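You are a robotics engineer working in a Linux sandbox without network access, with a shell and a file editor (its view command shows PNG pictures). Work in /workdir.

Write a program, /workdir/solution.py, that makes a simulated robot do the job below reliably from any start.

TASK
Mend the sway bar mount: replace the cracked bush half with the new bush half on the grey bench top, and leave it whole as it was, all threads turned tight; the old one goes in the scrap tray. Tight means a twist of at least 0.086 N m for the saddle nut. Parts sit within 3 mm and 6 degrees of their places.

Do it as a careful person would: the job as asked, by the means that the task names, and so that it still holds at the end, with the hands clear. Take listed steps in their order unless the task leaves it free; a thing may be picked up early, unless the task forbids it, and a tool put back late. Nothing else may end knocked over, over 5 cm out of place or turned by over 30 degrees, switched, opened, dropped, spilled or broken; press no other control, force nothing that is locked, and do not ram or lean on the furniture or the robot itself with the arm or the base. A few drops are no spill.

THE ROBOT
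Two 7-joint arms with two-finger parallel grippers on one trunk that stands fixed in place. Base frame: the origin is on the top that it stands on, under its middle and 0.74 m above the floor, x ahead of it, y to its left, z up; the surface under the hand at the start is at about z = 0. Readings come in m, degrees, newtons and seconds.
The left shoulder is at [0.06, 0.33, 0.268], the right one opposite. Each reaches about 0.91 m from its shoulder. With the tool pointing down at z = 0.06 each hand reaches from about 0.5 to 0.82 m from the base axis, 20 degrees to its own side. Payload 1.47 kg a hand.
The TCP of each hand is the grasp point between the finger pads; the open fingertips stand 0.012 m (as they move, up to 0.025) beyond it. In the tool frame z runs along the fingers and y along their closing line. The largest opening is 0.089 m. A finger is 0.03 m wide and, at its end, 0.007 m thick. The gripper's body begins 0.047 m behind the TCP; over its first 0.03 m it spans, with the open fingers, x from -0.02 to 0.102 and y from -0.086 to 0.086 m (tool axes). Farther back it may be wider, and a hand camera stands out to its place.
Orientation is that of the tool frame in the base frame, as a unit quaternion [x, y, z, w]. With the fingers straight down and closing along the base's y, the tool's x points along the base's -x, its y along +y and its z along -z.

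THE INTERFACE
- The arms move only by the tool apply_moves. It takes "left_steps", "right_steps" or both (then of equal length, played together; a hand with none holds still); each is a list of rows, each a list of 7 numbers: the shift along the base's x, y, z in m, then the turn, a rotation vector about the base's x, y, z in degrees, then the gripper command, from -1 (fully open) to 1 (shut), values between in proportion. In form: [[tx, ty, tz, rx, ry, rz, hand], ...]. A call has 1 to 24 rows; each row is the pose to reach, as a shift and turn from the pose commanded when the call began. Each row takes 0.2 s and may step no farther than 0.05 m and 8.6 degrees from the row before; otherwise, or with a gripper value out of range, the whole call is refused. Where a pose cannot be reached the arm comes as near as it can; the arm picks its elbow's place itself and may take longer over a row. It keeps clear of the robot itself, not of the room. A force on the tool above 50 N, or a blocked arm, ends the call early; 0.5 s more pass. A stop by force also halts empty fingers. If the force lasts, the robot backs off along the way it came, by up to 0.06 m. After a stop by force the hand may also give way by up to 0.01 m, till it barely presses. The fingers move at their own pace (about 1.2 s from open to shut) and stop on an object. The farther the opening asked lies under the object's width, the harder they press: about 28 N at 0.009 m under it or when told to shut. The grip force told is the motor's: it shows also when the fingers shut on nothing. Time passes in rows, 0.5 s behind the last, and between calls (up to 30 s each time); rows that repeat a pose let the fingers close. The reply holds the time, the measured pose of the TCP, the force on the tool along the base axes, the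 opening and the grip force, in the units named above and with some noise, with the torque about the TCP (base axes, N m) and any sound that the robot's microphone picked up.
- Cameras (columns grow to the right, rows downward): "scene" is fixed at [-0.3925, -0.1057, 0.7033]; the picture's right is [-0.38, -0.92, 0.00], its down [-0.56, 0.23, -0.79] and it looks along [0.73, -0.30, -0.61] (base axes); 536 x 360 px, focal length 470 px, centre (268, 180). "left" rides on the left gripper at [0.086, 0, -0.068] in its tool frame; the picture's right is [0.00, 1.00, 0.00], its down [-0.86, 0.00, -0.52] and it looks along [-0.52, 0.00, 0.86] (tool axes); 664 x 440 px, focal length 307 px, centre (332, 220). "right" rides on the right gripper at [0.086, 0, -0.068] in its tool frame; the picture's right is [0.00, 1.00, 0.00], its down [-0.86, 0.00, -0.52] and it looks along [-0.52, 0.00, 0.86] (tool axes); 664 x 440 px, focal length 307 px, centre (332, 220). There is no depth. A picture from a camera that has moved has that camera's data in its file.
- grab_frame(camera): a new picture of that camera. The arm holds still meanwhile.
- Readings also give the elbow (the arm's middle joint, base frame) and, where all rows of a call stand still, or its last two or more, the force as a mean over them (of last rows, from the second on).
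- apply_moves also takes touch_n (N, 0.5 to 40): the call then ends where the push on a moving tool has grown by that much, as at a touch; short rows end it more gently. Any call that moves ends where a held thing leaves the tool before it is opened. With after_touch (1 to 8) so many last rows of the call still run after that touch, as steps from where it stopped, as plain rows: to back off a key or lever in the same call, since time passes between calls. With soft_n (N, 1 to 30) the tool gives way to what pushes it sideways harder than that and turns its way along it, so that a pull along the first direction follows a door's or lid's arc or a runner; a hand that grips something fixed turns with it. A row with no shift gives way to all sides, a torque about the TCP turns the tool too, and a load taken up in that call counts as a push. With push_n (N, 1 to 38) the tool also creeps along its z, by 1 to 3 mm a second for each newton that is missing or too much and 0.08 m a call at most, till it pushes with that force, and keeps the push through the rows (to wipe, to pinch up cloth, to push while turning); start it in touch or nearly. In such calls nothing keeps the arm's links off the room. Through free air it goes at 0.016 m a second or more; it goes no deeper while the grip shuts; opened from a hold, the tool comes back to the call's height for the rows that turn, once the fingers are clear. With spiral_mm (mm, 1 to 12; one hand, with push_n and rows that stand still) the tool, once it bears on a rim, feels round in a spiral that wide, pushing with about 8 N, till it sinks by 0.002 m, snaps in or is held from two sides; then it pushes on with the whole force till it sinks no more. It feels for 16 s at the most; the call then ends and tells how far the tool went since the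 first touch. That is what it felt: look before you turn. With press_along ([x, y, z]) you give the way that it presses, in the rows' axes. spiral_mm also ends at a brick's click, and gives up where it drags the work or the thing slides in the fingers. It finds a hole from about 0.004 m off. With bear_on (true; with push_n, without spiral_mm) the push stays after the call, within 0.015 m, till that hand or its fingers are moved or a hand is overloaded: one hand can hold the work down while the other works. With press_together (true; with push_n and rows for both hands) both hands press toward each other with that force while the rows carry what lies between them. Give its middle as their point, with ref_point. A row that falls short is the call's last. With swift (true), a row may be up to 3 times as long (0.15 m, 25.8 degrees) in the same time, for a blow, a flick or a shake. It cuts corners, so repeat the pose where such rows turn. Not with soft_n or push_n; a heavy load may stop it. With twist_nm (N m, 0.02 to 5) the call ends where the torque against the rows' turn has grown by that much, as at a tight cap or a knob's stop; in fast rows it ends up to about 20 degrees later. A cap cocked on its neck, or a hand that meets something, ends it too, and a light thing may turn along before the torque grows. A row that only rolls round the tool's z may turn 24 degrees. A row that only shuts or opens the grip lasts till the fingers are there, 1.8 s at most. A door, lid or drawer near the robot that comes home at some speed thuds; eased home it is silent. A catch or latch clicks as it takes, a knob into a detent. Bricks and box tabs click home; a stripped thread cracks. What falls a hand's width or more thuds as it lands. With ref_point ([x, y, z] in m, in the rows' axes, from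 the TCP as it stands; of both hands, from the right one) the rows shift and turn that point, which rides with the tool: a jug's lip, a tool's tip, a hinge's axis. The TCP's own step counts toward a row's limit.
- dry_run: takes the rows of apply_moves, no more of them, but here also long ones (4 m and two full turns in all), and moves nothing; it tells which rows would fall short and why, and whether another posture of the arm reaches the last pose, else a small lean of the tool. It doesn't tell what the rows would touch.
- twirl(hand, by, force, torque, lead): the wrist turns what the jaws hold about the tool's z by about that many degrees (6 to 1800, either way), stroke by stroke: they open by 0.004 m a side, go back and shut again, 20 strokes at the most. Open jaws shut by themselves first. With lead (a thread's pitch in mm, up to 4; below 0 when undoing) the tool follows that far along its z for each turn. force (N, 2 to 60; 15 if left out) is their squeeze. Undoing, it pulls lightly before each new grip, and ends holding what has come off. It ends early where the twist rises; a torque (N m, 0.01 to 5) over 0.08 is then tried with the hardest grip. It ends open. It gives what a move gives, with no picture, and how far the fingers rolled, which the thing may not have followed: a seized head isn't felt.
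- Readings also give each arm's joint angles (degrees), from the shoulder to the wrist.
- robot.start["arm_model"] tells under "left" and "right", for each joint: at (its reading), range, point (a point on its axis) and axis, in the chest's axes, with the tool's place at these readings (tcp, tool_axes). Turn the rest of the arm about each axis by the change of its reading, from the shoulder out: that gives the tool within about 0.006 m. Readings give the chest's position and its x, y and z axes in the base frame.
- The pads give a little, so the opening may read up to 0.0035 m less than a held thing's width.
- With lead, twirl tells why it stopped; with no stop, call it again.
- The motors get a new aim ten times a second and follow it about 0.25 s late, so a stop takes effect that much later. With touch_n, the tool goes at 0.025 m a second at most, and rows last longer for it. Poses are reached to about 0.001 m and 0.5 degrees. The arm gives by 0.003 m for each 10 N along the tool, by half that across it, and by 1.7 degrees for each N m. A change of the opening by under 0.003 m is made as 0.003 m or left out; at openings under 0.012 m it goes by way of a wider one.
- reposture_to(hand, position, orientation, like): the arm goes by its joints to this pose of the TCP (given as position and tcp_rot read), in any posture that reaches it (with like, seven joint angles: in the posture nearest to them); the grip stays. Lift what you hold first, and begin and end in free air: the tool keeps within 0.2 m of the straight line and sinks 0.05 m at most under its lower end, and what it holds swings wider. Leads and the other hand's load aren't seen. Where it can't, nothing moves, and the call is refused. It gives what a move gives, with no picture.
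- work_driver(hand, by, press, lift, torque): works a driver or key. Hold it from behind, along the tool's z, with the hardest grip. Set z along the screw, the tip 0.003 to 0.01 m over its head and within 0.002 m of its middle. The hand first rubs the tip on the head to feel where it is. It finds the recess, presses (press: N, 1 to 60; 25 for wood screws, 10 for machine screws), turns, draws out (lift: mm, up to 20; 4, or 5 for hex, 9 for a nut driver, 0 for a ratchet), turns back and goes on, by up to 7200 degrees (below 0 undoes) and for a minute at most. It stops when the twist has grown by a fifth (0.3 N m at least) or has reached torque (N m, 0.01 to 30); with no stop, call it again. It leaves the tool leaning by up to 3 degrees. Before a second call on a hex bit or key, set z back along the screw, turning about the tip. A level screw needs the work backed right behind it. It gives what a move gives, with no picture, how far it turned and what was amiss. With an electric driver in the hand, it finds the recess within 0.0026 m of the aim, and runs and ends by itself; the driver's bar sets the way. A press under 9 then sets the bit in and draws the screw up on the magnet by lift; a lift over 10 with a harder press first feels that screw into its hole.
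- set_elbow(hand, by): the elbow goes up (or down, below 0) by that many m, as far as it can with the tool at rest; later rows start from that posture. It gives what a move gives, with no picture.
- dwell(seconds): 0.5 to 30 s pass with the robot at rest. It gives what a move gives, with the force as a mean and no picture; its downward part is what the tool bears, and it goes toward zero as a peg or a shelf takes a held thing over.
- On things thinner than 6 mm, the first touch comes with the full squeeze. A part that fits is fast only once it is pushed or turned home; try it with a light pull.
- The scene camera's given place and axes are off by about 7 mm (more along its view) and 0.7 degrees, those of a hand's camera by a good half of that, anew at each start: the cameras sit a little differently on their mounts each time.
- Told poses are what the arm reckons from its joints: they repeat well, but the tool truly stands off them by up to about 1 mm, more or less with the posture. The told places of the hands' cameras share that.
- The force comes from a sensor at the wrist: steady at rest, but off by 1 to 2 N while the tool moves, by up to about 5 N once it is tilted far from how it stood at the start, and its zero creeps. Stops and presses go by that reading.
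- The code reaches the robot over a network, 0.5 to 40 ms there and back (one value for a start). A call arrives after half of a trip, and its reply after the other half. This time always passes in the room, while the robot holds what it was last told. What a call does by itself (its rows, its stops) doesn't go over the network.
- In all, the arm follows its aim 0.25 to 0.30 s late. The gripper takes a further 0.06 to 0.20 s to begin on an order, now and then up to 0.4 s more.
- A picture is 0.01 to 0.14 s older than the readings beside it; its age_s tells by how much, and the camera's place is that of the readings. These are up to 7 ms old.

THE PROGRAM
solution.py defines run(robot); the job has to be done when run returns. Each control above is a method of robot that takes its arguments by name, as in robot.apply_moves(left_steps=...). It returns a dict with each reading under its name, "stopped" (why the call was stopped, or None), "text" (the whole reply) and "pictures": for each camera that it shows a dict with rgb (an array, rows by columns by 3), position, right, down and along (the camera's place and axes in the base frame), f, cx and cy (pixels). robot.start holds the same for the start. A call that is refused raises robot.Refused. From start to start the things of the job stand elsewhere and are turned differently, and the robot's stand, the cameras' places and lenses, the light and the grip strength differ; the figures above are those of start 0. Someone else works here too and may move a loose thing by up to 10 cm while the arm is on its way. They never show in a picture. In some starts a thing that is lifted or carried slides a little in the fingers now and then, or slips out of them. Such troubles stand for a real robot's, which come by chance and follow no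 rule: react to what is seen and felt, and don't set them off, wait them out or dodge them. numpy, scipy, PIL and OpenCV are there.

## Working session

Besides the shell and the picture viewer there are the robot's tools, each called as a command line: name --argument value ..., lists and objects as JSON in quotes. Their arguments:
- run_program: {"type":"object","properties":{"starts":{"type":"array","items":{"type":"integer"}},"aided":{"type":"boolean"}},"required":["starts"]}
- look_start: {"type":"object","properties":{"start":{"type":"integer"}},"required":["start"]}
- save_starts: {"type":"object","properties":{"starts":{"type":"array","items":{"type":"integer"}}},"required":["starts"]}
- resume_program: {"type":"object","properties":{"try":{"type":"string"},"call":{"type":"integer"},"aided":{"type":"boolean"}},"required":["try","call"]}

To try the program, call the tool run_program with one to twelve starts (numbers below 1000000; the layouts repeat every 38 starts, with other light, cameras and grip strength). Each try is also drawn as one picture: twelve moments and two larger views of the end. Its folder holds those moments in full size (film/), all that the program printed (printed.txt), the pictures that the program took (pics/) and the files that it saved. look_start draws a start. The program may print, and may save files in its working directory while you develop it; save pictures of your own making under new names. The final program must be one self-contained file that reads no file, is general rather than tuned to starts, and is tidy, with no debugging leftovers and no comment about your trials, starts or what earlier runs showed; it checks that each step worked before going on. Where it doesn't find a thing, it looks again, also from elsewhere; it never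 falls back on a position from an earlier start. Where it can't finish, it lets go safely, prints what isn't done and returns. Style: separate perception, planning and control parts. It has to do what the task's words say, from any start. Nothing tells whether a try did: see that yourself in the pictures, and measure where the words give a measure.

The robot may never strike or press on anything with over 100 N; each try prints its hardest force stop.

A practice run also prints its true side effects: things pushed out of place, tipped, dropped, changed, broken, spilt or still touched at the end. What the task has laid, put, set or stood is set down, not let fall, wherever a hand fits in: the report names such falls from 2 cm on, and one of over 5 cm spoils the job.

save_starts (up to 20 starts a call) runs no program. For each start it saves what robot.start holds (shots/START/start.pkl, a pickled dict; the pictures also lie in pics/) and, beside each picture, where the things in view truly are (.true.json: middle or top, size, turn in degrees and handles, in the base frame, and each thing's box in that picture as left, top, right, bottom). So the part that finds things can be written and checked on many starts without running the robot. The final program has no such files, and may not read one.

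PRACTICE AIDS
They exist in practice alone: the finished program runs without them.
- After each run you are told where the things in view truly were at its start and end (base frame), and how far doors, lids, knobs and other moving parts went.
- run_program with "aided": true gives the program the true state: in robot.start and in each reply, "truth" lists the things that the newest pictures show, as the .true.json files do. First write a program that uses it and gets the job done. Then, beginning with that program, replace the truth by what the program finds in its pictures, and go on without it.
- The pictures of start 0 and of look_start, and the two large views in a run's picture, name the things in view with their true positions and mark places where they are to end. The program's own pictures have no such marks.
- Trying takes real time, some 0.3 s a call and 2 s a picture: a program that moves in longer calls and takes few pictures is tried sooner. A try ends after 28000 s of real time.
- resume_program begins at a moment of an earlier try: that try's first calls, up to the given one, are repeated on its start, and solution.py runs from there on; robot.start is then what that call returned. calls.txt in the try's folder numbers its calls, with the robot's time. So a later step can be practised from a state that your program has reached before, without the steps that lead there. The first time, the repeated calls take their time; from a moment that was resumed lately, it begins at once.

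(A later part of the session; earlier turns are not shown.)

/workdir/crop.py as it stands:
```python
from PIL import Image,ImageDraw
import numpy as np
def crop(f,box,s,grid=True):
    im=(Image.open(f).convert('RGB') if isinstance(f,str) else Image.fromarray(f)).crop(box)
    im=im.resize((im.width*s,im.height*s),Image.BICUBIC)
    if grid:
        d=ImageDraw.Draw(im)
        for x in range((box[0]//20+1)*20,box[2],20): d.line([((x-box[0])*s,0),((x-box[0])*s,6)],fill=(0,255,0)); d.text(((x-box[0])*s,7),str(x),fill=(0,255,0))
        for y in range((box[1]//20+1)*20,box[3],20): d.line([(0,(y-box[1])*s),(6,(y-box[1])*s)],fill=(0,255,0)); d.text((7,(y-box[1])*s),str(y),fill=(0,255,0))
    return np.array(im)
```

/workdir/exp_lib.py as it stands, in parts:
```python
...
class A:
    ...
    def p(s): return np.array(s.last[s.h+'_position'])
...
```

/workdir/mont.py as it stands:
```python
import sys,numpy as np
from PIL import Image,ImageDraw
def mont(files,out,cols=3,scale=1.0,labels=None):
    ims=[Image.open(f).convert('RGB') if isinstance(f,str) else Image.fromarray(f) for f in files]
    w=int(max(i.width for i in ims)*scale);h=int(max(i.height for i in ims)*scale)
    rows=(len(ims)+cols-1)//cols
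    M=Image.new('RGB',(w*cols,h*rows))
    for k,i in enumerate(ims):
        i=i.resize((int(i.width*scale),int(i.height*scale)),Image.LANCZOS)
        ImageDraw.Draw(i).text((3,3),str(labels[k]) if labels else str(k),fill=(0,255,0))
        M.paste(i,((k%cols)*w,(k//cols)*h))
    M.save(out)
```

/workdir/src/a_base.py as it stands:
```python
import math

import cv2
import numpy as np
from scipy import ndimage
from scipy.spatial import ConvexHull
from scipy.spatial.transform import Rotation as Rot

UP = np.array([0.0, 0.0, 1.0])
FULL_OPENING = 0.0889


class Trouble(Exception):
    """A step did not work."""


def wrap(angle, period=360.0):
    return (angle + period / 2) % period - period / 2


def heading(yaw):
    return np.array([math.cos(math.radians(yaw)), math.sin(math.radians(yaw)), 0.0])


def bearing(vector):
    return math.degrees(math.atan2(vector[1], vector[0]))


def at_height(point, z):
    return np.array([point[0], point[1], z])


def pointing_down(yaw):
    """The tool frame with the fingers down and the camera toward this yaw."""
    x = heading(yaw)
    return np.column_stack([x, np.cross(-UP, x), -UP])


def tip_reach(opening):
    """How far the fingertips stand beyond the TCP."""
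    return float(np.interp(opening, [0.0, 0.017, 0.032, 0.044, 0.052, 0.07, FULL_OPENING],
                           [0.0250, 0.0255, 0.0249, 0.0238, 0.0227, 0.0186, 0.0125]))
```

View /workdir/pics/m1.png

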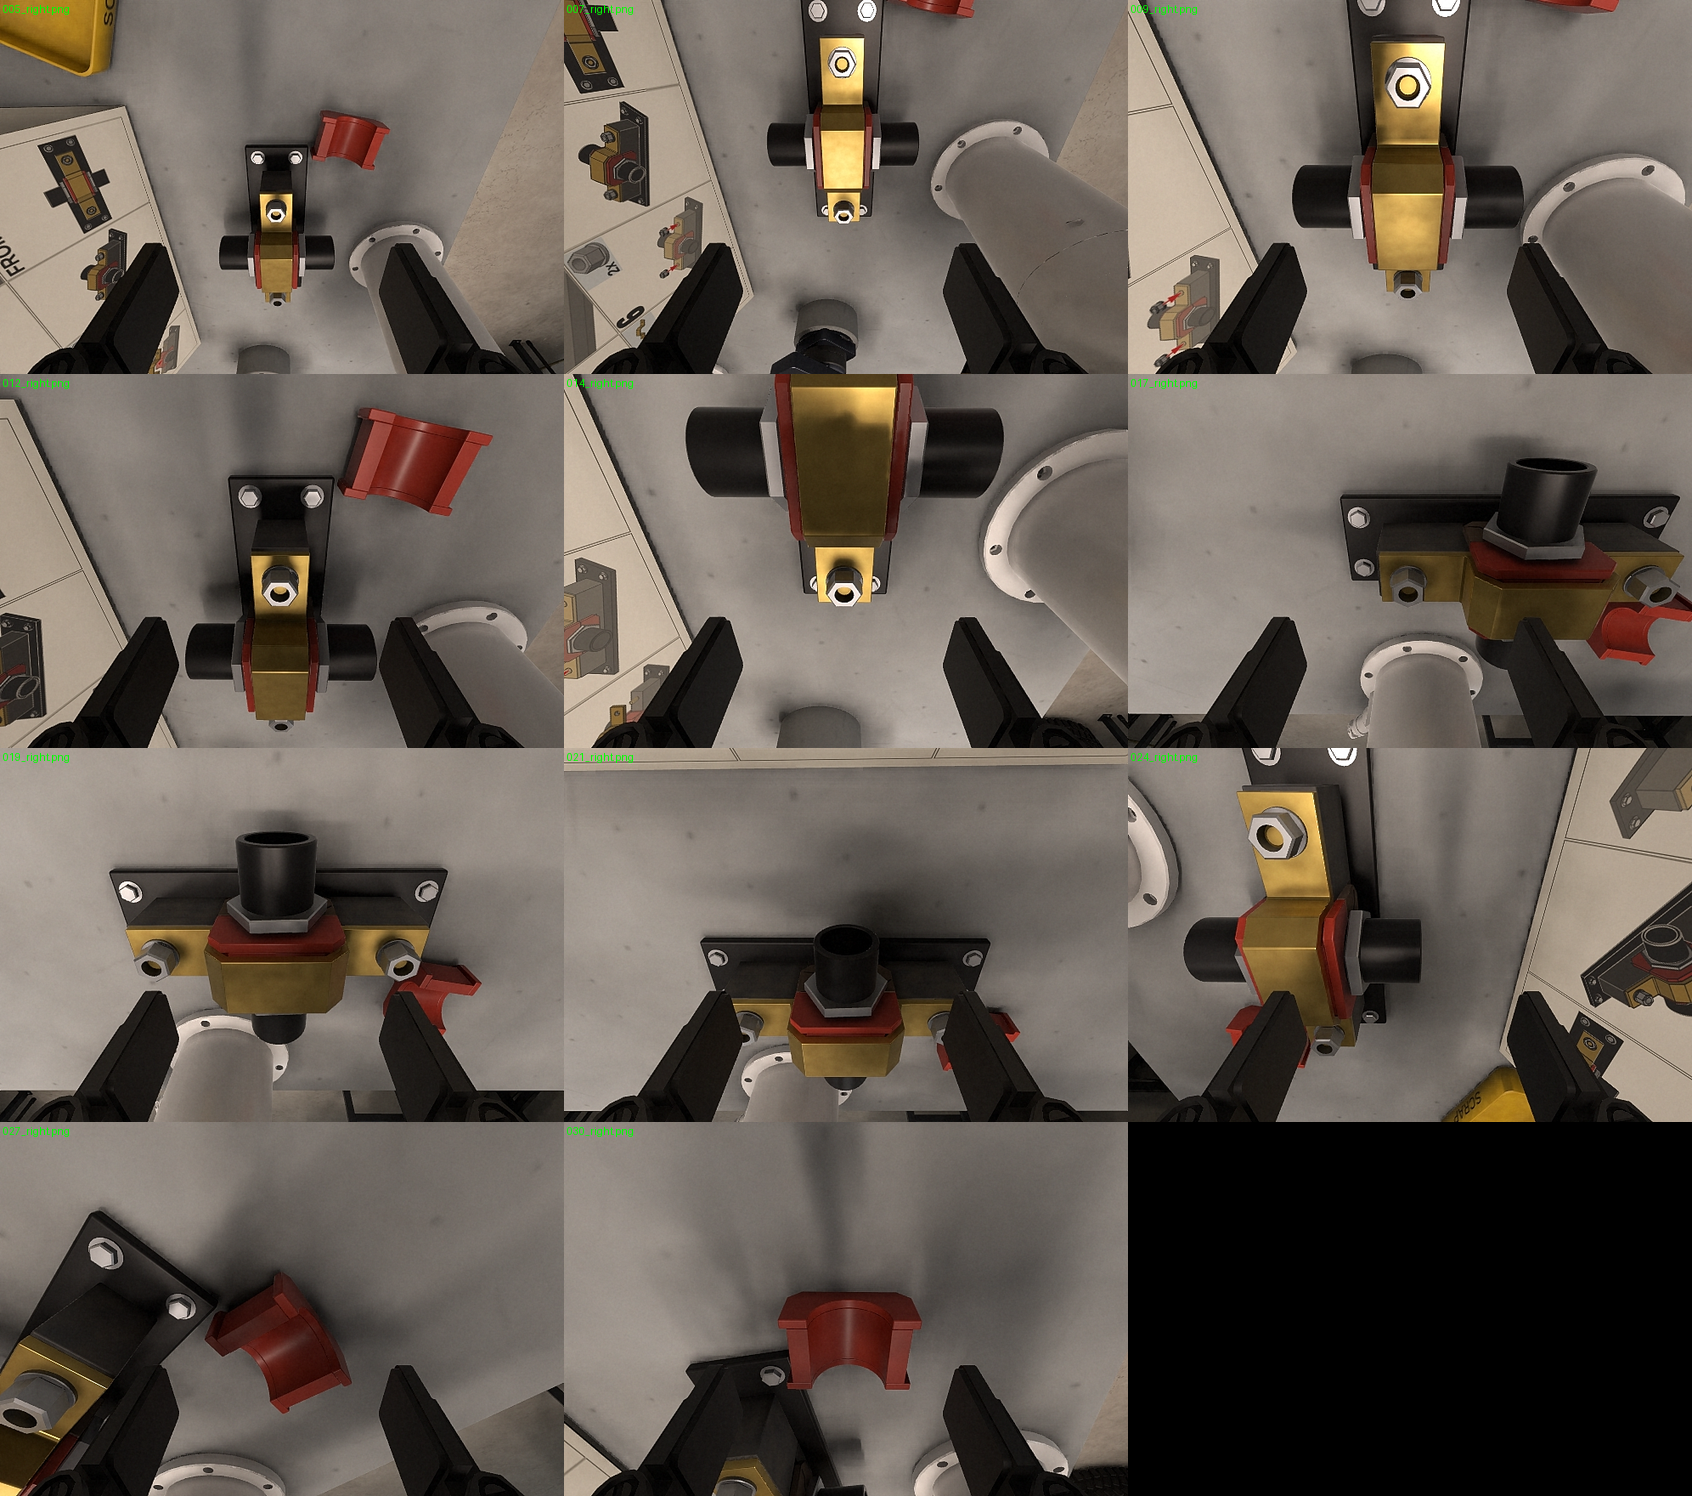

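View /workdir/pics/m2.png

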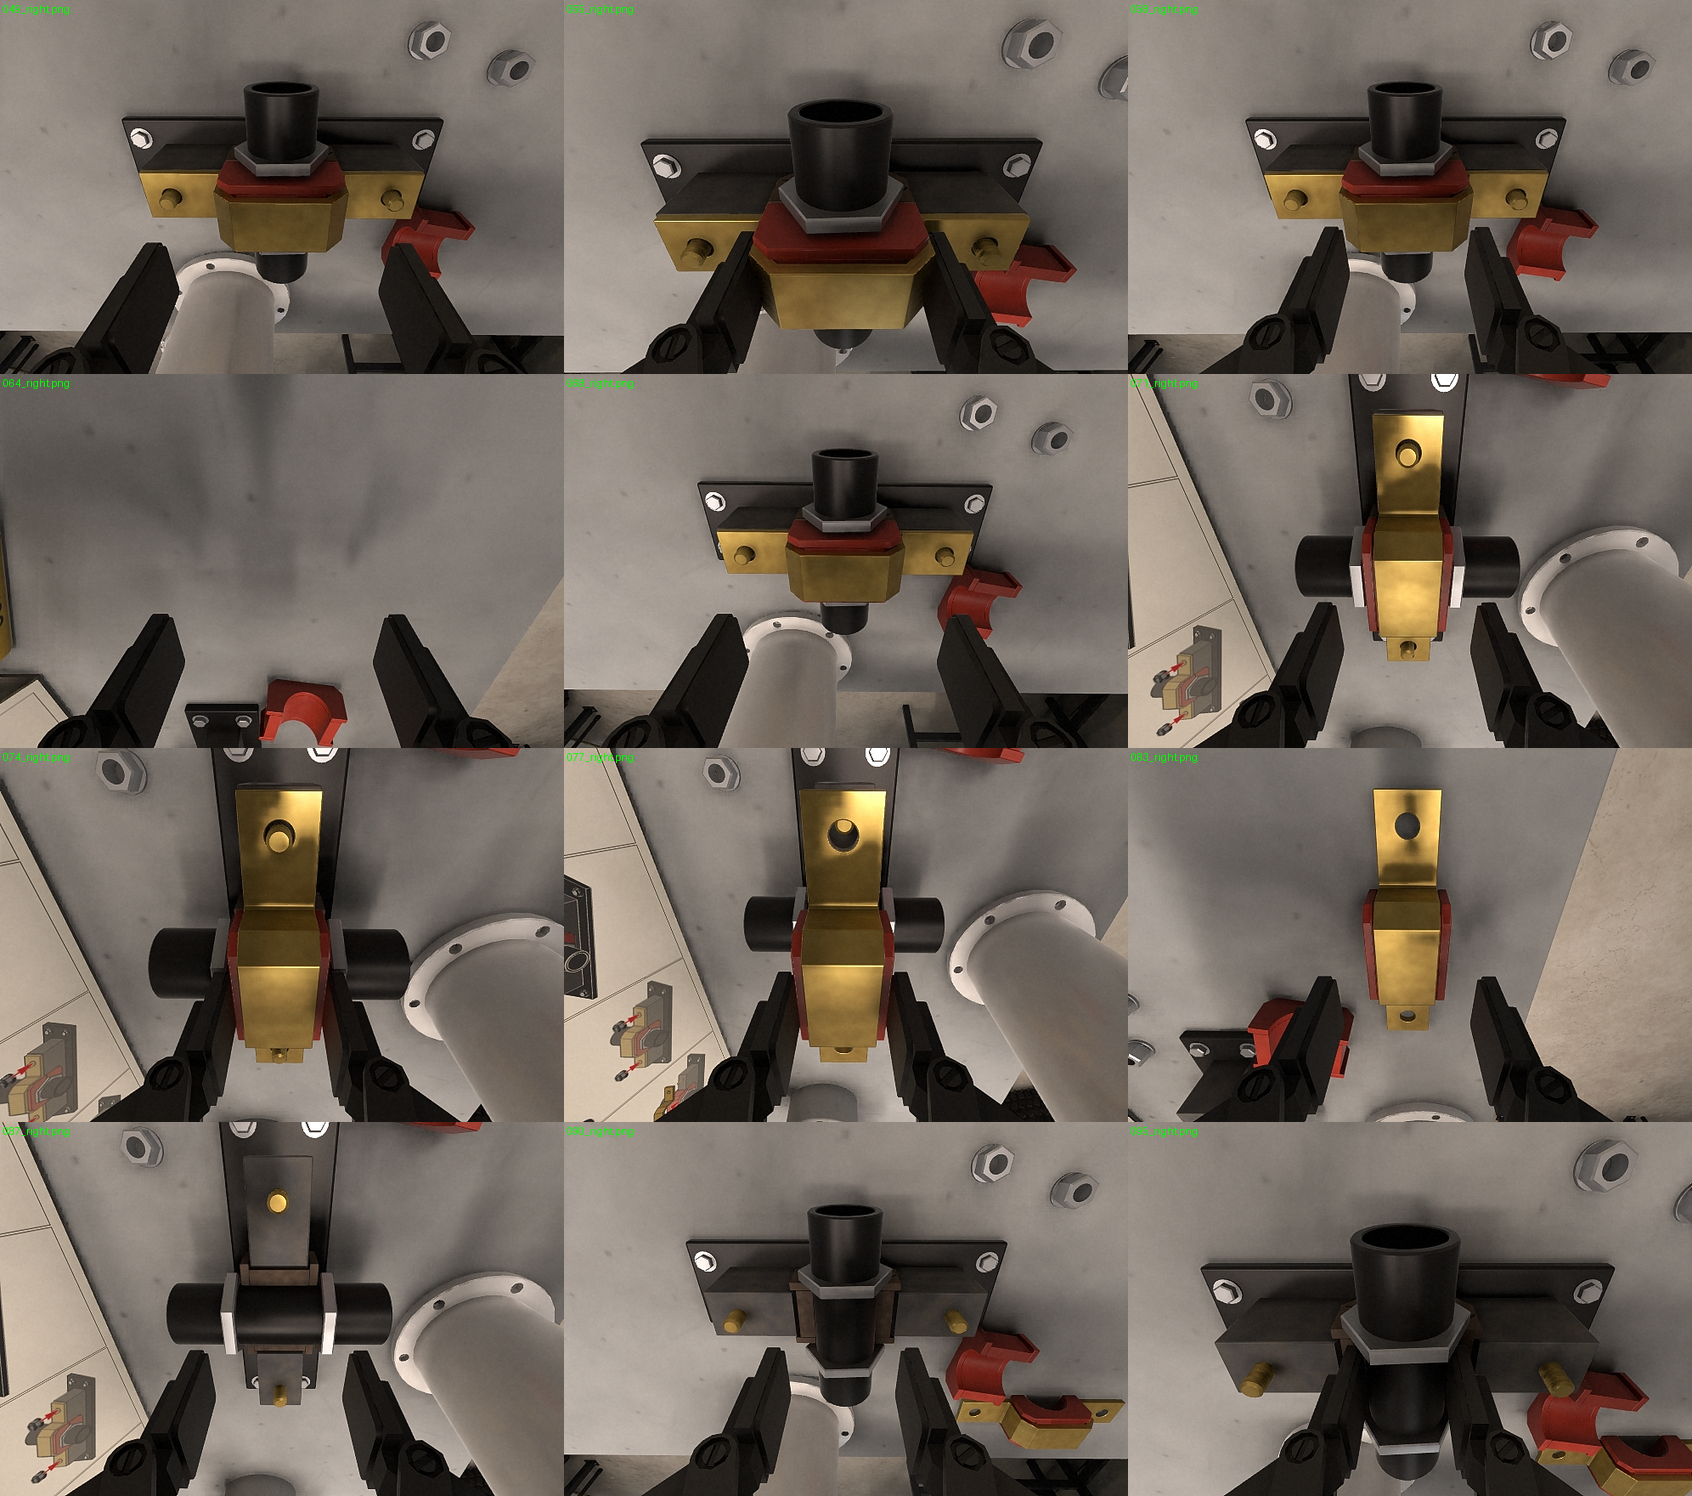

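```bash
cd /workdir && python3 -c "
from mont import mont
from crop import crop
import numpy as np
def g(f,box,s,gain=1):
    a=crop(f,box,s).astype(float); return (255*(a/255)**(1/gain)).astype('u1')
L=[g('runs/005_start3/pics/030_right.png',(240,180,440,330),4),g('runs/005_start3/pics/027_right.png',(230,170,430,350),4),
g('runs/005_start3/pics/012_right.png',(390,30,590,180),4),g('runs/012_start3/pics/087_right.png',(230,100,430,280),4,1.8)]
mont(L,'pics/m1.png',2)
"
```

```text
(no output)
```

View /workdir/pics/m1.png

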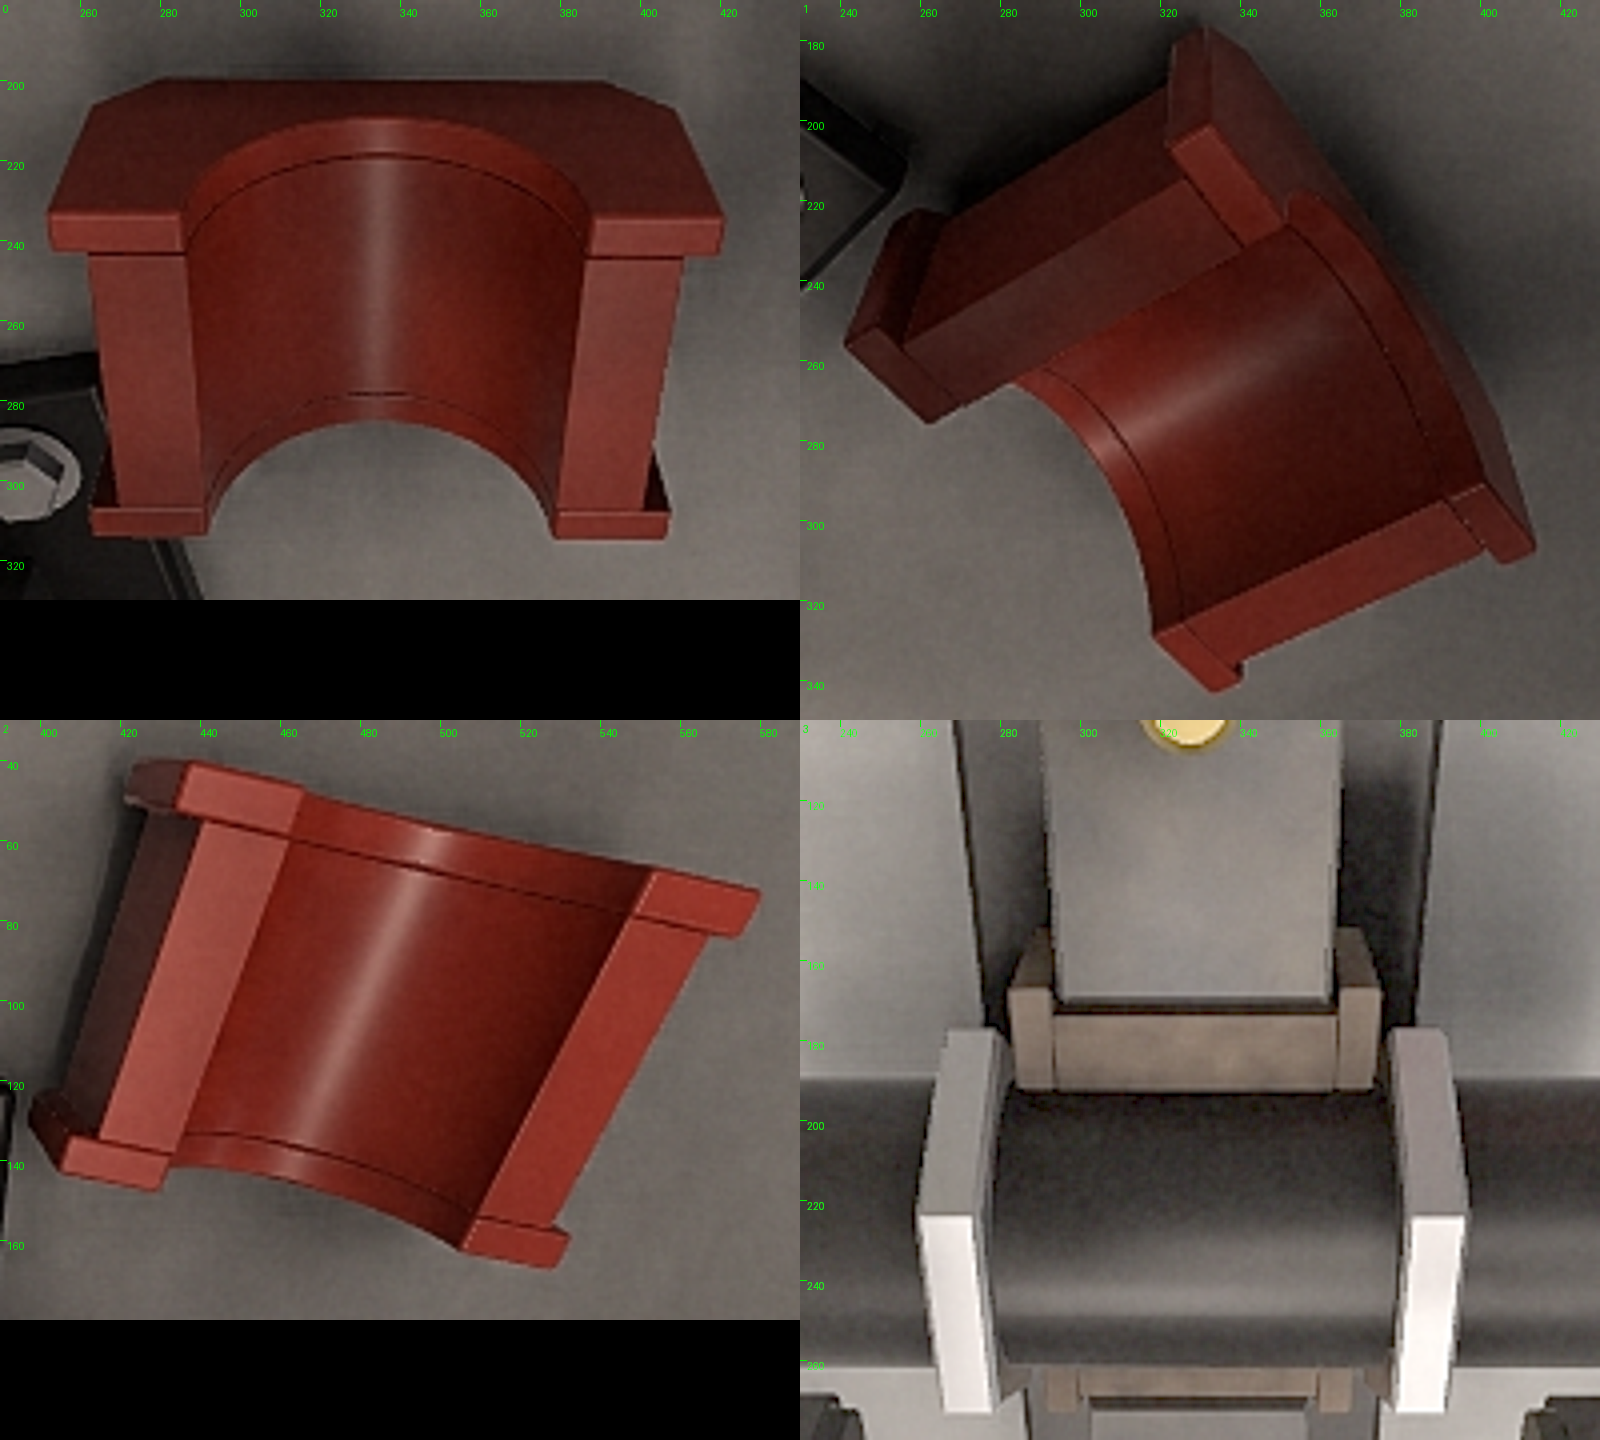

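View /workdir/pics/m3.png

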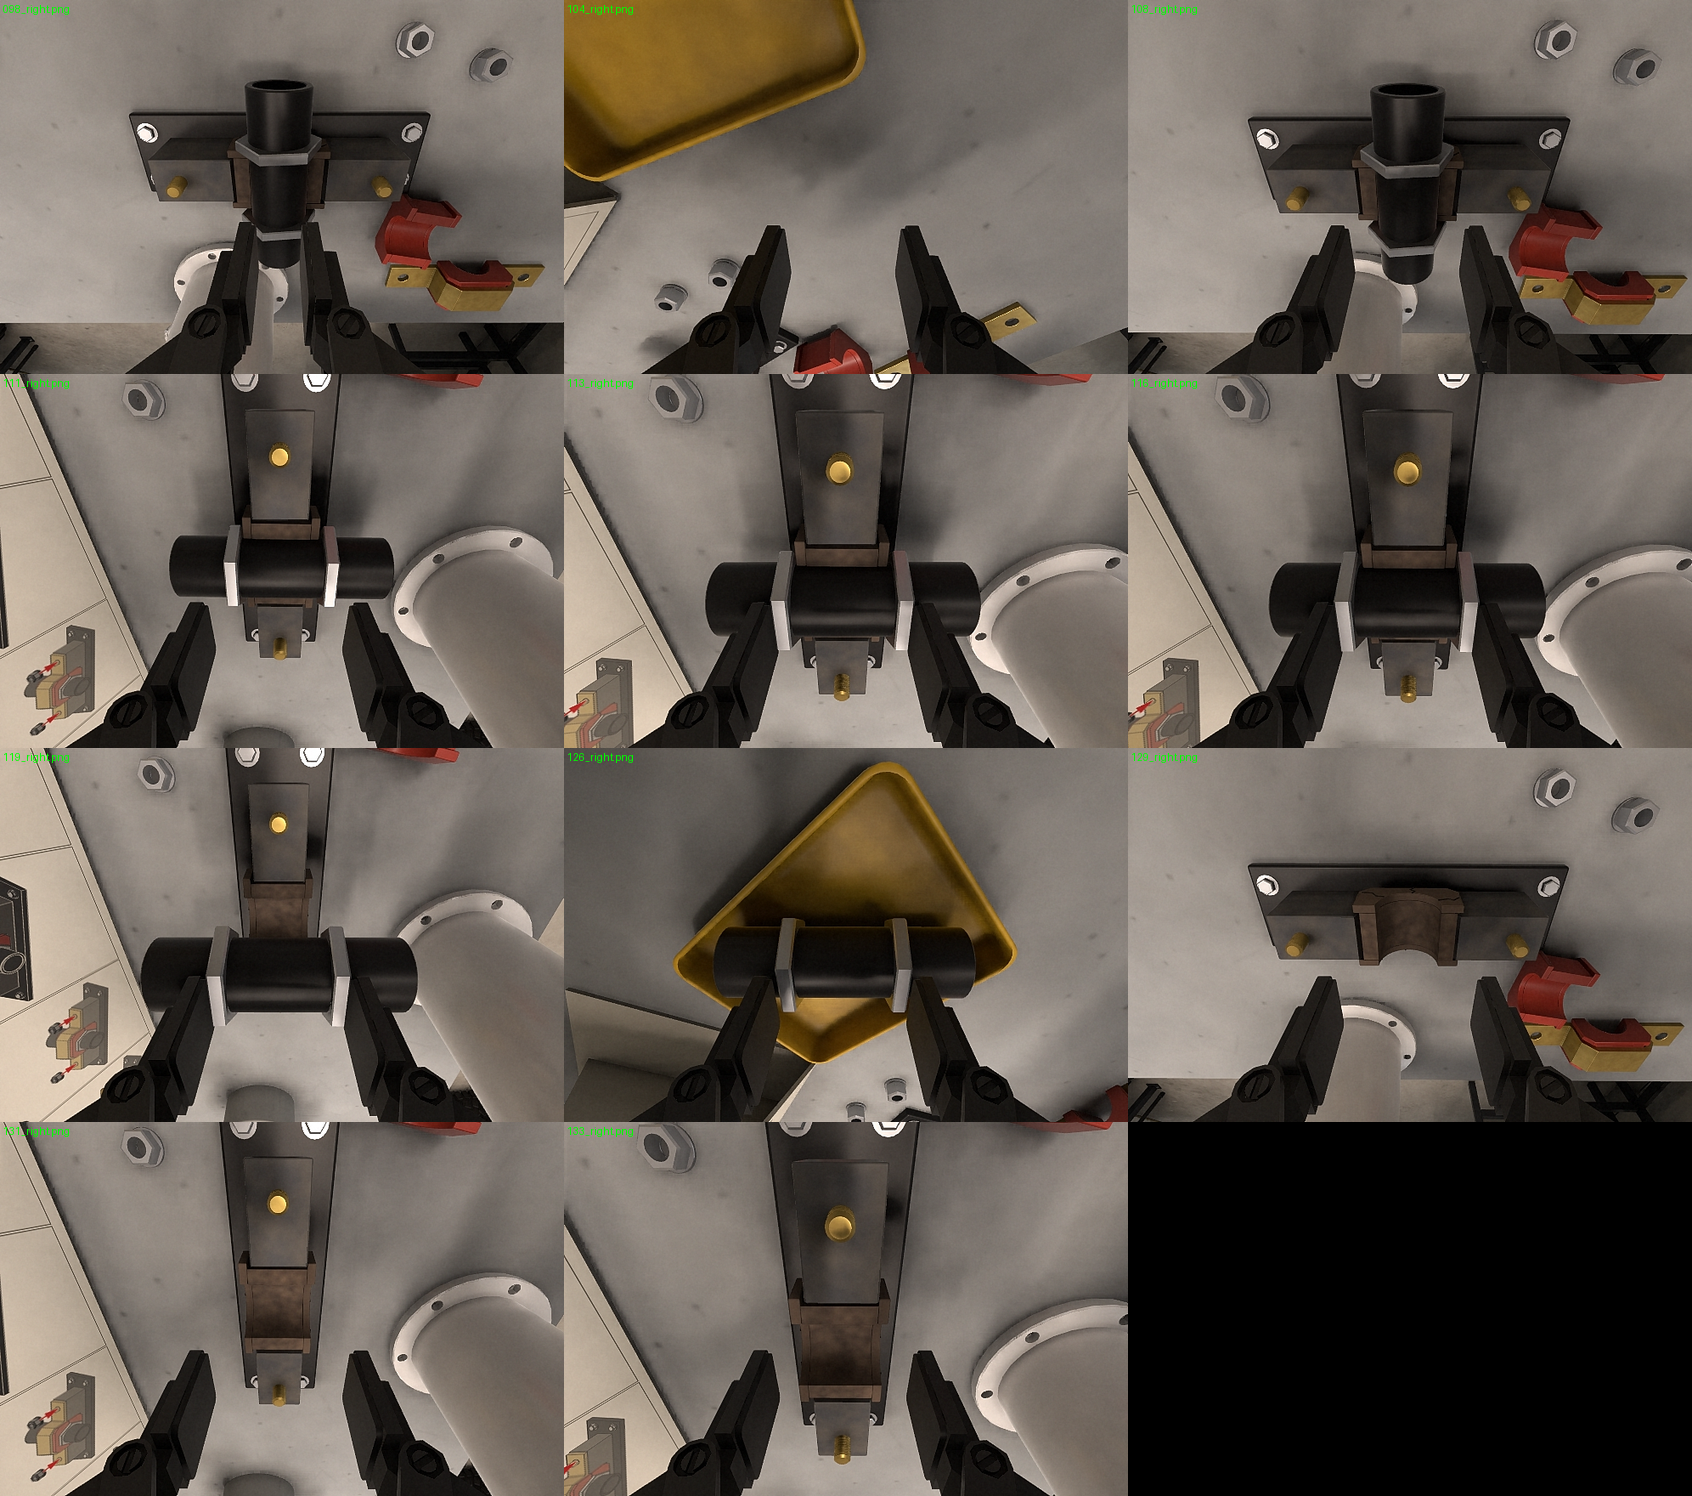

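```bash
cd /workdir && cat > truthio.py <<'E'
import json,glob,pickle,numpy as np
def things(s):
    out=[]
    for f in sorted(glob.glob(f'shots/{s}/pics/*.true.json')):
        for t in json.load(open(f))['things']:
            c=t.get('centre',t.get('top'))
            if not any(o['name']==t['name'] and o.get('centre',o.get('top'))==c for o in out): out.append(t)
    return out
def start(s): return pickle.load(open(f'shots/{s}/start.pkl','rb'))
E
python3 -c "
from truthio import *
from T import T
from collections import Counter
import math
C=Counter()
for s,sp,sy,m,my,tr in T:
    th=things(s)
    for t in th: C[(t['name'],tuple(t['size']))]+=1
    c,sn=math.cos(math.radians(my)),math.sin(math.radians(my))
    def mf(p): d=np.array(p[:2])-m; return (round(c*d[0]+sn*d[1],2),round(-sn*d[0]+c*d[1],2))
    l=[t for t in th if t['name']=='leaflet']
    st=start(s)
    print(s,'spare',*mf(sp),'tray',*mf(tr),[t['yaw']-my for t in th if t['name']=='scrap tray'],'leaf',*(mf(l[0]['centre']) if l else ''),l and l[0]['yaw']-my,'R',np.round(st['right_position'],2),'L',np.round(st['left_position'],2))
for k,v in sorted(C.items()): print(k,v)
"
```

```text
0 spare 0.15 -0.16 tray 0.22 0.08 [197.0] leaf -0.02 0.3 3.0 R [ 0.37 -0.52  0.31] L [ 0.39 -0.06  0.33]
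1 spare 0.18 -0.11 tray 0.27 0.15 [-9.0] leaf -0.09 0.2 1.0 R [ 0.37 -0.52  0.3 ] L [ 0.39 -0.05  0.3 ]
2 spare 0.2 -0.16 tray 0.23 0.03 [57.0] leaf -0.08 0.22 2.0 R [ 0.35 -0.41  0.34] L [ 0.46 -0.01  0.28]
3 spare 0.12 -0.07 tray 0.27 0.18 [-25.0] leaf -0.06 0.24 1.0 R [ 0.4  -0.5   0.32] L [ 0.38 -0.08  0.35]
4 spare 0.14 -0.13 tray 0.3 0.09 [13.0] leaf -0.07 0.26 7.0 R [ 0.34 -0.5   0.37] L [ 0.32 -0.03  0.37]
5 spare 0.16 -0.14 tray 0.27 0.06 [37.0] leaf -0.13 0.21 -2.0 R [ 0.38 -0.52  0.33] L [ 0.39 -0.06  0.32]
6 spare 0.24 -0.13 tray 0.28 0.19 [27.0] leaf -0.06 0.28 -9.0 R [ 0.42 -0.46  0.3 ] L [ 0.39 -0.02  0.37]
7 spare 0.25 -0.08 tray 0.25 0.11 [-25.0] leaf -0.1 0.26 -3.0 R [ 0.41 -0.49  0.28] L [ 0.39 -0.01  0.27]
8 spare 0.13 -0.15 tray 0.21 0.07 [181.0] leaf 0.11 0.31 0.0 R [ 0.36 -0.53  0.32] L [ 0.38 -0.07  0.33]
9 spare 0.09 0.07 tray 0.25 -0.11 [75.0] leaf -0.01 0.3 -4.0 R [ 0.35 -0.43  0.33] L [ 0.46 -0.01  0.26]
10 spare 0.16 -0.05 tray 0.34 0.01 [22.0] leaf -0.08 0.23 -12.0 R [ 0.33 -0.49  0.3 ] L [ 0.38 -0.08  0.34]
11 spare 0.17 -0.1 tray 0.23 0.04 [-7.0] leaf -0.09 0.29 6.0 R [ 0.34 -0.48  0.27] L [ 0.32 -0.05  0.37]
12 spare 0.28 -0.16 tray 0.18 0.01 [-84.0] leaf -0.09 0.33 1.0 R [ 0.37 -0.13  0.37] L [0.43 0.17 0.29]
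13 spare 0.18 -0.12 tray 0.31 -0.09 [-82.0] leaf -0.03 0.22 0.0 R [ 0.39 -0.53  0.31] L [ 0.32 -0.04  0.37]
14 spare 0.15 0.02 tray 0.37 0.0 [16.0] leaf -0.02 0.28 4.0 R [ 0.36 -0.52  0.33] L [ 0.38 -0.07  0.35]
15 spare 0.09 -0.11 tray 0.24 -0.01 [-16.0] leaf -0.02 0.2 -6.0 R [ 0.36 -0.53  0.35] L [ 0.39 -0.07  0.35]
16 spare 0.21 -0.16 tray 0.25 0.04 [-6.0] leaf 0.09 0.28 -10.0 R [ 0.36 -0.39  0.34] L [ 0.39 -0.02  0.36]
17 spare 0.03 0.12 tray 0.29 -0.06 [-34.0] leaf 0.12 0.3 -4.0 R [ 0.43 -0.48  0.3 ] L [ 0.32 -0.05  0.37]
18 spare 0.12 -0.11 tray 0.22 0.06 [9.0] leaf -0.02 0.29 11.0 R [ 0.35 -0.45  0.34] L [ 0.39 -0.06  0.34]
19 spare 0.12 -0.15 tray 0.36 -0.04 [-11.0] leaf 0.03 0.33 4.0 R [ 0.43 -0.47  0.27] L [ 0.39 -0.06  0.29]
20 spare 0.15 -0.15 tray 0.26 0.09 [-5.0] leaf 0.09 0.32 -5.0 R [ 0.35 -0.54  0.35] L [ 0.32 -0.03  0.37]
21 spare 0.24 -0.12 tray 0.32 0.17 [19.0] leaf -0.08 0.25 -15.0 R [ 0.44 -0.46  0.27] L [ 0.45 -0.09  0.28]
22 spare 0.16 0.05 tray 0.3 0.02 [1.0] leaf 0.06 0.31 10.0 R [ 0.36 -0.43  0.37] L [ 0.46 -0.08  0.29]
23 spare 0.16 -0.04 tray 0.33 0.01 [94.0] leaf -0.0 0.24 16.0 R [ 0.43 -0.47  0.29] L [ 0.39 -0.04  0.29]
24 spare 0.19 -0.13 tray 0.21 0.09 [3.0] leaf 0.12 0.31 7.0 R [ 0.37 -0.39  0.3 ] L [ 0.46 -0.01  0.32]
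25 spare 0.21 -0.17 tray 0.22 0.01 [-103.0] leaf -0.06 0.29 7.0 R [ 0.34 -0.42  0.36] L [ 0.46 -0.03  0.24]
26 spare 0.09 -0.1 tray 0.3 -0.1 [-96.0] leaf -0.0 0.29 7.0 R [ 0.46 -0.48  0.32] L [ 0.46 -0.01  0.36]
27 spare 0.18 -0.06 tray 0.35 0.07 [17.0] leaf -0.08 0.29 11.0 R [0.39 0.03 0.37] L [0.45 0.49 0.34]
28 spare 0.09 0.06 tray 0.26 0.02 [24.0] leaf -0.1 0.27 -3.0 R [ 0.44 -0.48  0.32] L [ 0.46 -0.08  0.27]
29 spare 0.08 -0.11 tray 0.25 -0.07 [121.0] leaf -0.05 0.26 -9.0 R [ 0.33 -0.48  0.37] L [ 0.46 -0.02  0.35]
30 spare 0.18 0.04 tray 0.32 -0.05 [3.0] leaf -0.06 0.3 -8.0 R [ 0.38 -0.48  0.32] L [ 0.39 -0.04  0.3 ]
31 spare 0.14 -0.11 tray 0.34 -0.02 [13.0] leaf -0.08 0.3 8.0 R [ 0.45 -0.48  0.26] L [ 0.39 -0.06  0.32]
32 spare 0.25 -0.09 tray 0.34 0.13 [0.0] leaf -0.03 0.27 -14.0 R [ 0.35 -0.5   0.35] L [ 0.39 -0.06  0.33]
33 spare 0.11 -0.14 tray 0.31 0.19 [37.0] leaf -0.14 0.22 -6.0 R [ 0.36 -0.41  0.31] L [ 0.32 -0.03  0.37]
34 spare 0.11 -0.17 tray 0.24 -0.01 [71.0] leaf 0.05 0.27 -16.0 R [ 0.42 -0.5   0.34] L [ 0.46 -0.02  0.33]
35 spare 0.29 -0.16 tray 0.26 0.04 [9.0] leaf -0.08 0.3 8.0 R [0.39 0.03 0.33] L [0.36 0.43 0.37]
36 spare 0.17 0.04 tray 0.29 -0.1 [47.0] leaf 0.05 0.22 -13.0 R [ 0.41 -0.52  0.31] L [ 0.46 -0.01  0.31]
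37 spare 0.22 -0.11 tray 0.22 0.17 [-38.0] leaf -0.13 0.25 5.0 R [ 0.29 -0.43  0.31] L [ 0.39 -0.06  0.3 ]
('bar stub', (0.053, 0.124, 0.046)) 38
('bush half', (0.065, 0.044, 0.029)) 76
('cracked bush half', (0.065, 0.044, 0.029)) 33
('leaflet', (0.42, 0.193, 0.265)) 38
('saddle clamp', (0.164, 0.032, 0.034)) 38
('saddle nut', (0.021, 0.02, 0.013)) 71
('scrap tray', (0.15, 0.12, 0.03)) 38
('tray', (0.144, 0.114)) 38
```

```bash
cd /workdir
python3 - <<'E'
s=open('/workdir/src/a_base.py').read()
s=s.replace('''def pointing_down(yaw):''','''def turned(axis, angle):
    return Rot.from_euler(axis, angle, degrees=True).as_matrix()


def pose_of(position, frame=None):
    pose = np.eye(4)
    pose[:3, 3] = position
    if frame is not None:
        pose[:3, :3] = frame
    return pose


def placed(pose, points):
    return np.asarray(points) @ pose[:3, :3].T + pose[:3, 3]


def turn_between(first, second):
    """The rotation vector, in degrees, that takes one pose's or frame's axes to another's."""
    return Rot.from_matrix(second[:3, :3] @ first[:3, :3].T).as_rotvec(degrees=True)


def nudged(pose, step):
    """A pose shifted by step[:3] and turned about its own origin by step[3:] (radians)."""
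    return pose_of(pose[:3, 3] + step[:3], Rot.from_rotvec(step[3:]).as_matrix() @ pose[:3, :3])


def pointing_down(yaw):''')
open('/workdir/src/a_base.py','w').write(s)
E
cat > src/b_solids.py <<'E'
# ---------------------------------------------------------------------------- solids

def cross2(a, b):
    return a[..., 0] * b[..., 1] - a[..., 1] * b[..., 0]


def spread(length, spacing):
    """Shares of a length, about one spacing apart."""
    count = max(1, round(length / spacing))
    return (np.arange(count) + 0.5) / count


def arc(radius, first, last, count, centre=(0.0, 0.0)):
    angles = np.radians(np.linspace(first, last, count))
    return list(np.column_stack([np.cos(angles), np.sin(angles)]) * radius + centre)


def circle(radius, centre=(0.0, 0.0), count=20):
    return arc(radius, 0, 360, count + 1, centre)[:-1]


def hexagon(across_flats, first=0.0, centre=(0.0, 0.0)):
    return arc(across_flats / math.sqrt(3), first, first + 300, 6, centre)


def mirrored(half):
    """A whole outline from its half with positive first coordinates."""
    return list(half) + [(-a, b) for a, b in reversed(half) if abs(a) > 1e-9]


def rectangle(half_x, half_y):
    return mirrored([(half_x, -half_y), (half_x, half_y)])


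class Prism:
    """An outline drawn out along one axis. Holes are outlines that show on its two ends."""

    def __init__(self, outline, axis, span, colour=None, holes=()):
        outline = np.array(outline, float)
        anticlockwise = cross2(outline, np.roll(outline, -1, 0)).sum() > 0
        self.outline = outline if anticlockwise else outline[::-1]
        self.sides = np.roll(self.outline, -1, 0) - self.outline
        self.order = {'x': [1, 2, 0], 'y': [0, 2, 1], 'z': [0, 1, 2]}[axis]
        self.span = sorted(span)
        self.colour = colour
        self.holes = [np.array(hole) for hole in holes]
        self.box = np.column_stack([[outline.min(0), outline.max(0)], self.span])

    def lift(self, flat, along):
        flat, along = np.atleast_2d(flat), np.atleast_1d(along)
        points = np.empty((max(len(flat), len(along)), 3))
        points[:, self.order[:2]] = flat
        points[:, self.order[2]] = along
        return points

    def corners(self):
        return np.vstack([self.lift(self.outline, end) for end in self.span])

    def meets(self, starts, ends):
        """Which of these straight pieces lie partly inside."""
        start = starts[:, self.order]
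        run = (ends - starts)[:, self.order] + [1.3e-9, 1.7e-9, 1.1e-9]
        shares = (self.box[:, None] - start) / run
        first = np.maximum(shares.min(0).max(1), 0)
        last = np.minimum(shares.max(0).min(1), 1)
        hit = last > first
        if hit.any():
            run = run[hit, None, :2]
            offset = self.outline - start[hit, None, :2]
            slant = cross2(run, self.sides) + 1e-30
            on_side, on_run = cross2(offset, run) / slant, cross2(offset, self.sides) / slant
            ahead = (on_side >= 0) & (on_side < 1) & (on_run > first[hit, None] - 1e-7)
            hit[hit] = (ahead & (on_run < last[hit, None])).any(1) | (ahead.sum(1) % 2 == 1)
        return hit

    def side_normals(self):
        return self.sides[:, ::-1] * [1, -1] / np.linalg.norm(self.sides, axis=1)[:, None]

    def edges(self, spacing):
        """Points on the edges, with the edge's direction and the normals of its two faces."""
        normals = self.side_normals()
        low, high = self.span
        runs = []
        for k, corner in enumerate(self.outline):
            along = low + (high - low) * spread(high - low, spacing)
            runs.append((self.lift(corner, along), self.lift((0, 0), 1),
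                         self.lift(normals[k - 1], 0), self.lift(normals[k], 0)))
        for ring in [self.outline] + self.holes:
            for k, (corner, side) in enumerate(zip(ring, np.roll(ring, -1, 0) - ring)):
                length = np.linalg.norm(side)
                flat = corner + np.outer(spread(length, spacing), side)
                for end, outward in ((low, -1), (high, 1)):
                    cap = self.lift((0, 0), outward)
                    wall = self.lift(normals[k], 0) if ring is self.outline else cap
                    runs.append((self.lift(flat, end), self.lift(side / length, 0), cap, wall))
        return np.concatenate([np.stack(np.broadcast_arrays(*run), 1) for run in runs])

    def faces(self, spacing):
        """Points on the faces, with their normals."""
        low, high = self.span
        along = low + (high - low) * spread(high - low, spacing)
        runs = []
        for corner, side, normal in zip(self.outline, self.sides, self.side_normals()):
            for share in spread(np.linalg.norm(side), spacing):
                runs.append((self.lift(corner + share * side, along), self.lift(normal, 0)))
        size = self.box[1] - self.box[0]
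        grid = np.array([(a, b) for a in spread(size[0], spacing) for b in spread(size[1], spacing)])
        grid = self.box[0, :2] + grid * size[:2]
        middle = self.lift(grid, (low + high) / 2)
        grid = grid[self.meets(middle, middle)]
        for hole in self.holes:
            centre = hole.mean(0)
            grid = grid[np.linalg.norm(grid - centre, axis=1) > np.linalg.norm(hole[0] - centre)]
        if len(grid):
            runs += [(self.lift(grid, end), self.lift((0, 0), way)) for end, way in ((low, -1), (high, 1))]
        return np.concatenate([np.stack(np.broadcast_arrays(*run), 1) for run in runs])


class Shape:
    """A rigid thing made of prisms, with sample points on its edges and faces."""

    def __init__(self, prisms, spacing):
        self.prisms = prisms
        self.corners = np.vstack([prism.corners() for prism in prisms])
        self.radius = np.linalg.norm(self.corners, axis=1).max()
        edges = np.concatenate([prism.edges(spacing) for prism in prisms])
        point, first, second = edges[:, 0], edges[:, 2], edges[:, 3]
        covered = [self.holds(point + 4e-4 * out - 1e-4 * back) for out, back in
                   ((first, second), (second, first), (first + second, 0 * first))]
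        self.edges = edges[~(covered[0] | covered[1] | covered[2])]
        likeness = (self.edges[:, 2] * self.edges[:, 3]).sum(1)
        self.sharp = (likeness < 0.9) | (likeness > 0.9999)
        faces = [prism.faces(1.6 * spacing) for prism in prisms]
        colours = np.repeat([COLOURS.index(prism.colour) for prism in prisms], [len(f) for f in faces])
        faces = np.concatenate(faces)
        outside = ~self.holds(faces[:, 0] + 4e-4 * faces[:, 1])
        self.faces, self.colours = faces[outside], colours[outside]

    def meets(self, starts, ends):
        return np.any([prism.meets(starts, ends) for prism in self.prisms], axis=0)

    def holds(self, points):
        return self.meets(points, points)

    def resting(self, position, frame):
        """Its pose when it lies, so turned, on a level surface through this position."""
        return pose_of(position - UP * (self.corners @ frame[2]).min(), frame)
E
cat > dims.py <<'E'
D=dict(bw=.0325,bh=.029,bc=.008,by0=.017,by1=.022,bb=.028,br=.0195,bstep=.0005,bbc=.008,
 tr=.0185,tl=.062,ti=.015,caf=.046,cy0=.0245,cy1=.0305,
 el=.082,et=.005,hw=.0345,hh=.034,hc=.008,hi=.029,cw=.016,hr=.006,sx=.066,
 nf=.0105,nfh=.0015,naf=.017,nh=.013,nb=.005,
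 px=.115,py=.03,pt=.005,kx=.082,ky=.016,kz=.049,ki=.029,fz=.02,sr=.0045,sz=.0635,ox=.10,oy=.018,wr=.007,wt=.0015,oaf=.009,oh=.005,
 axis=.0485,bar=.048,up=.049,cl=.049,nz=.054,roll=3.0)
E
cat > devmodels.py <<'E'
COLOURS=[None,'red','brown','brass','yellow','dark']
exec(open('src/a_base.py').read()); exec(open('src/b_solids.py').read())
from types import SimpleNamespace as NS
def models(D):
    d=NS(**D)
    def prof(w,c,top): return mirrored([(w-c,-d.bh),(w,-d.bh+c),(w,top),(d.br,top)]+arc(d.br,-15,-90,6))
    def half(col): return Shape([Prism(prof(d.bb,d.bbc,-d.bstep),'y',(-d.by0,d.by0),col)]+[Prism(prof(d.bw,d.bc,0),'y',(s*d.by0,s*d.by1),col) for s in(-1,1)],.003)
    bar=Shape([Prism(circle(d.tr,count=24),'y',(-d.tl,d.tl),'dark',[circle(d.ti)])]+[Prism(hexagon(d.caf),'y',(s*d.cy0,s*d.cy1)) for s in(-1,1)],.003)
    hump=mirrored([(0,d.hh),(d.hw-d.hc,d.hh),(d.hw,d.hh-d.hc),(d.hw,0),(d.hi,0),(d.hi,d.hh-d.hc-.002),(d.hw-d.hc-.002,d.hh-d.et),(0,d.hh-d.et)][1:-1])
    hump=[(d.hw-d.hc,d.hh),(d.hw,d.hh-d.hc),(d.hw,0),(d.hi,0),(d.hi,d.hh-d.hc-.002),(d.hw-d.hc-.002,d.hh-d.et)]
    clamp=Shape([Prism(mirrored(hump),'y',(-d.cw,d.cw),'brass')]+[Prism([(s*d.hw,-d.cw),(s*d.el,-d.cw),(s*d.el,d.cw),(s*d.hw,d.cw)],'z',(0,d.et),'brass',[circle(d.hr,(s*d.sx,0),16)]) for s in(-1,1)],.003)
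    nut=Shape([Prism(circle(d.nf),'z',(0,d.nfh),None,[circle(d.nb,count=16)]),Prism(hexagon(d.naf,30),'z',(d.nfh,d.nh),None,[circle(d.nb,count=16)])],.0015)
    P=[Prism(rectangle(d.px,d.py),'z',(0,d.pt),'dark'),Prism(mirrored([(d.kx,d.pt),(d.kx,d.kz),(d.ki,d.kz),(d.ki,d.fz)]),'y',(-d.ky,d.ky),'dark')]
    for s in(-1,1):
        P.append(Prism(circle(d.sr,(s*d.sx,0),16),'z',(d.kz,d.sz),'brass'))
        for t in(-1,1):
            P.append(Prism(circle(d.wr,(s*d.ox,t*d.oy),16),'z',(d.pt,d.pt+d.wt+d.oh*0)))
    stand=Shape(P,.004)
    M=dict(half=half('red'),old=half('brown'),bar=bar,clamp=clamp,nut=nut,stand=stand)
    seats=dict(stand=np.eye(4),old=pose_of([0,0,d.axis]),bar=pose_of([0,0,d.bar],turned('y',d.roll)),half=pose_of([0,0,d.up],turned('y',180)),clamp=pose_of([0,0,d.cl]),nutA=pose_of([-d.sx,0,d.nz]),nutB=pose_of([d.sx,0,d.nz]))
    return M,seats
E
python3 -c "
import time
from devmodels import *
from dims import D
t=time.time();M,S=models(D);print(time.time()-t,{k:(len(v.edges),len(v.faces)) for k,v in M.items()})"
```

```text
0.07380318641662598 {'half': (489, 468), 'old': (489, 468), 'bar': (1304, 856), 'clamp': (514, 695), 'nut': (222, 230), 'stand': (768, 1249)}
```

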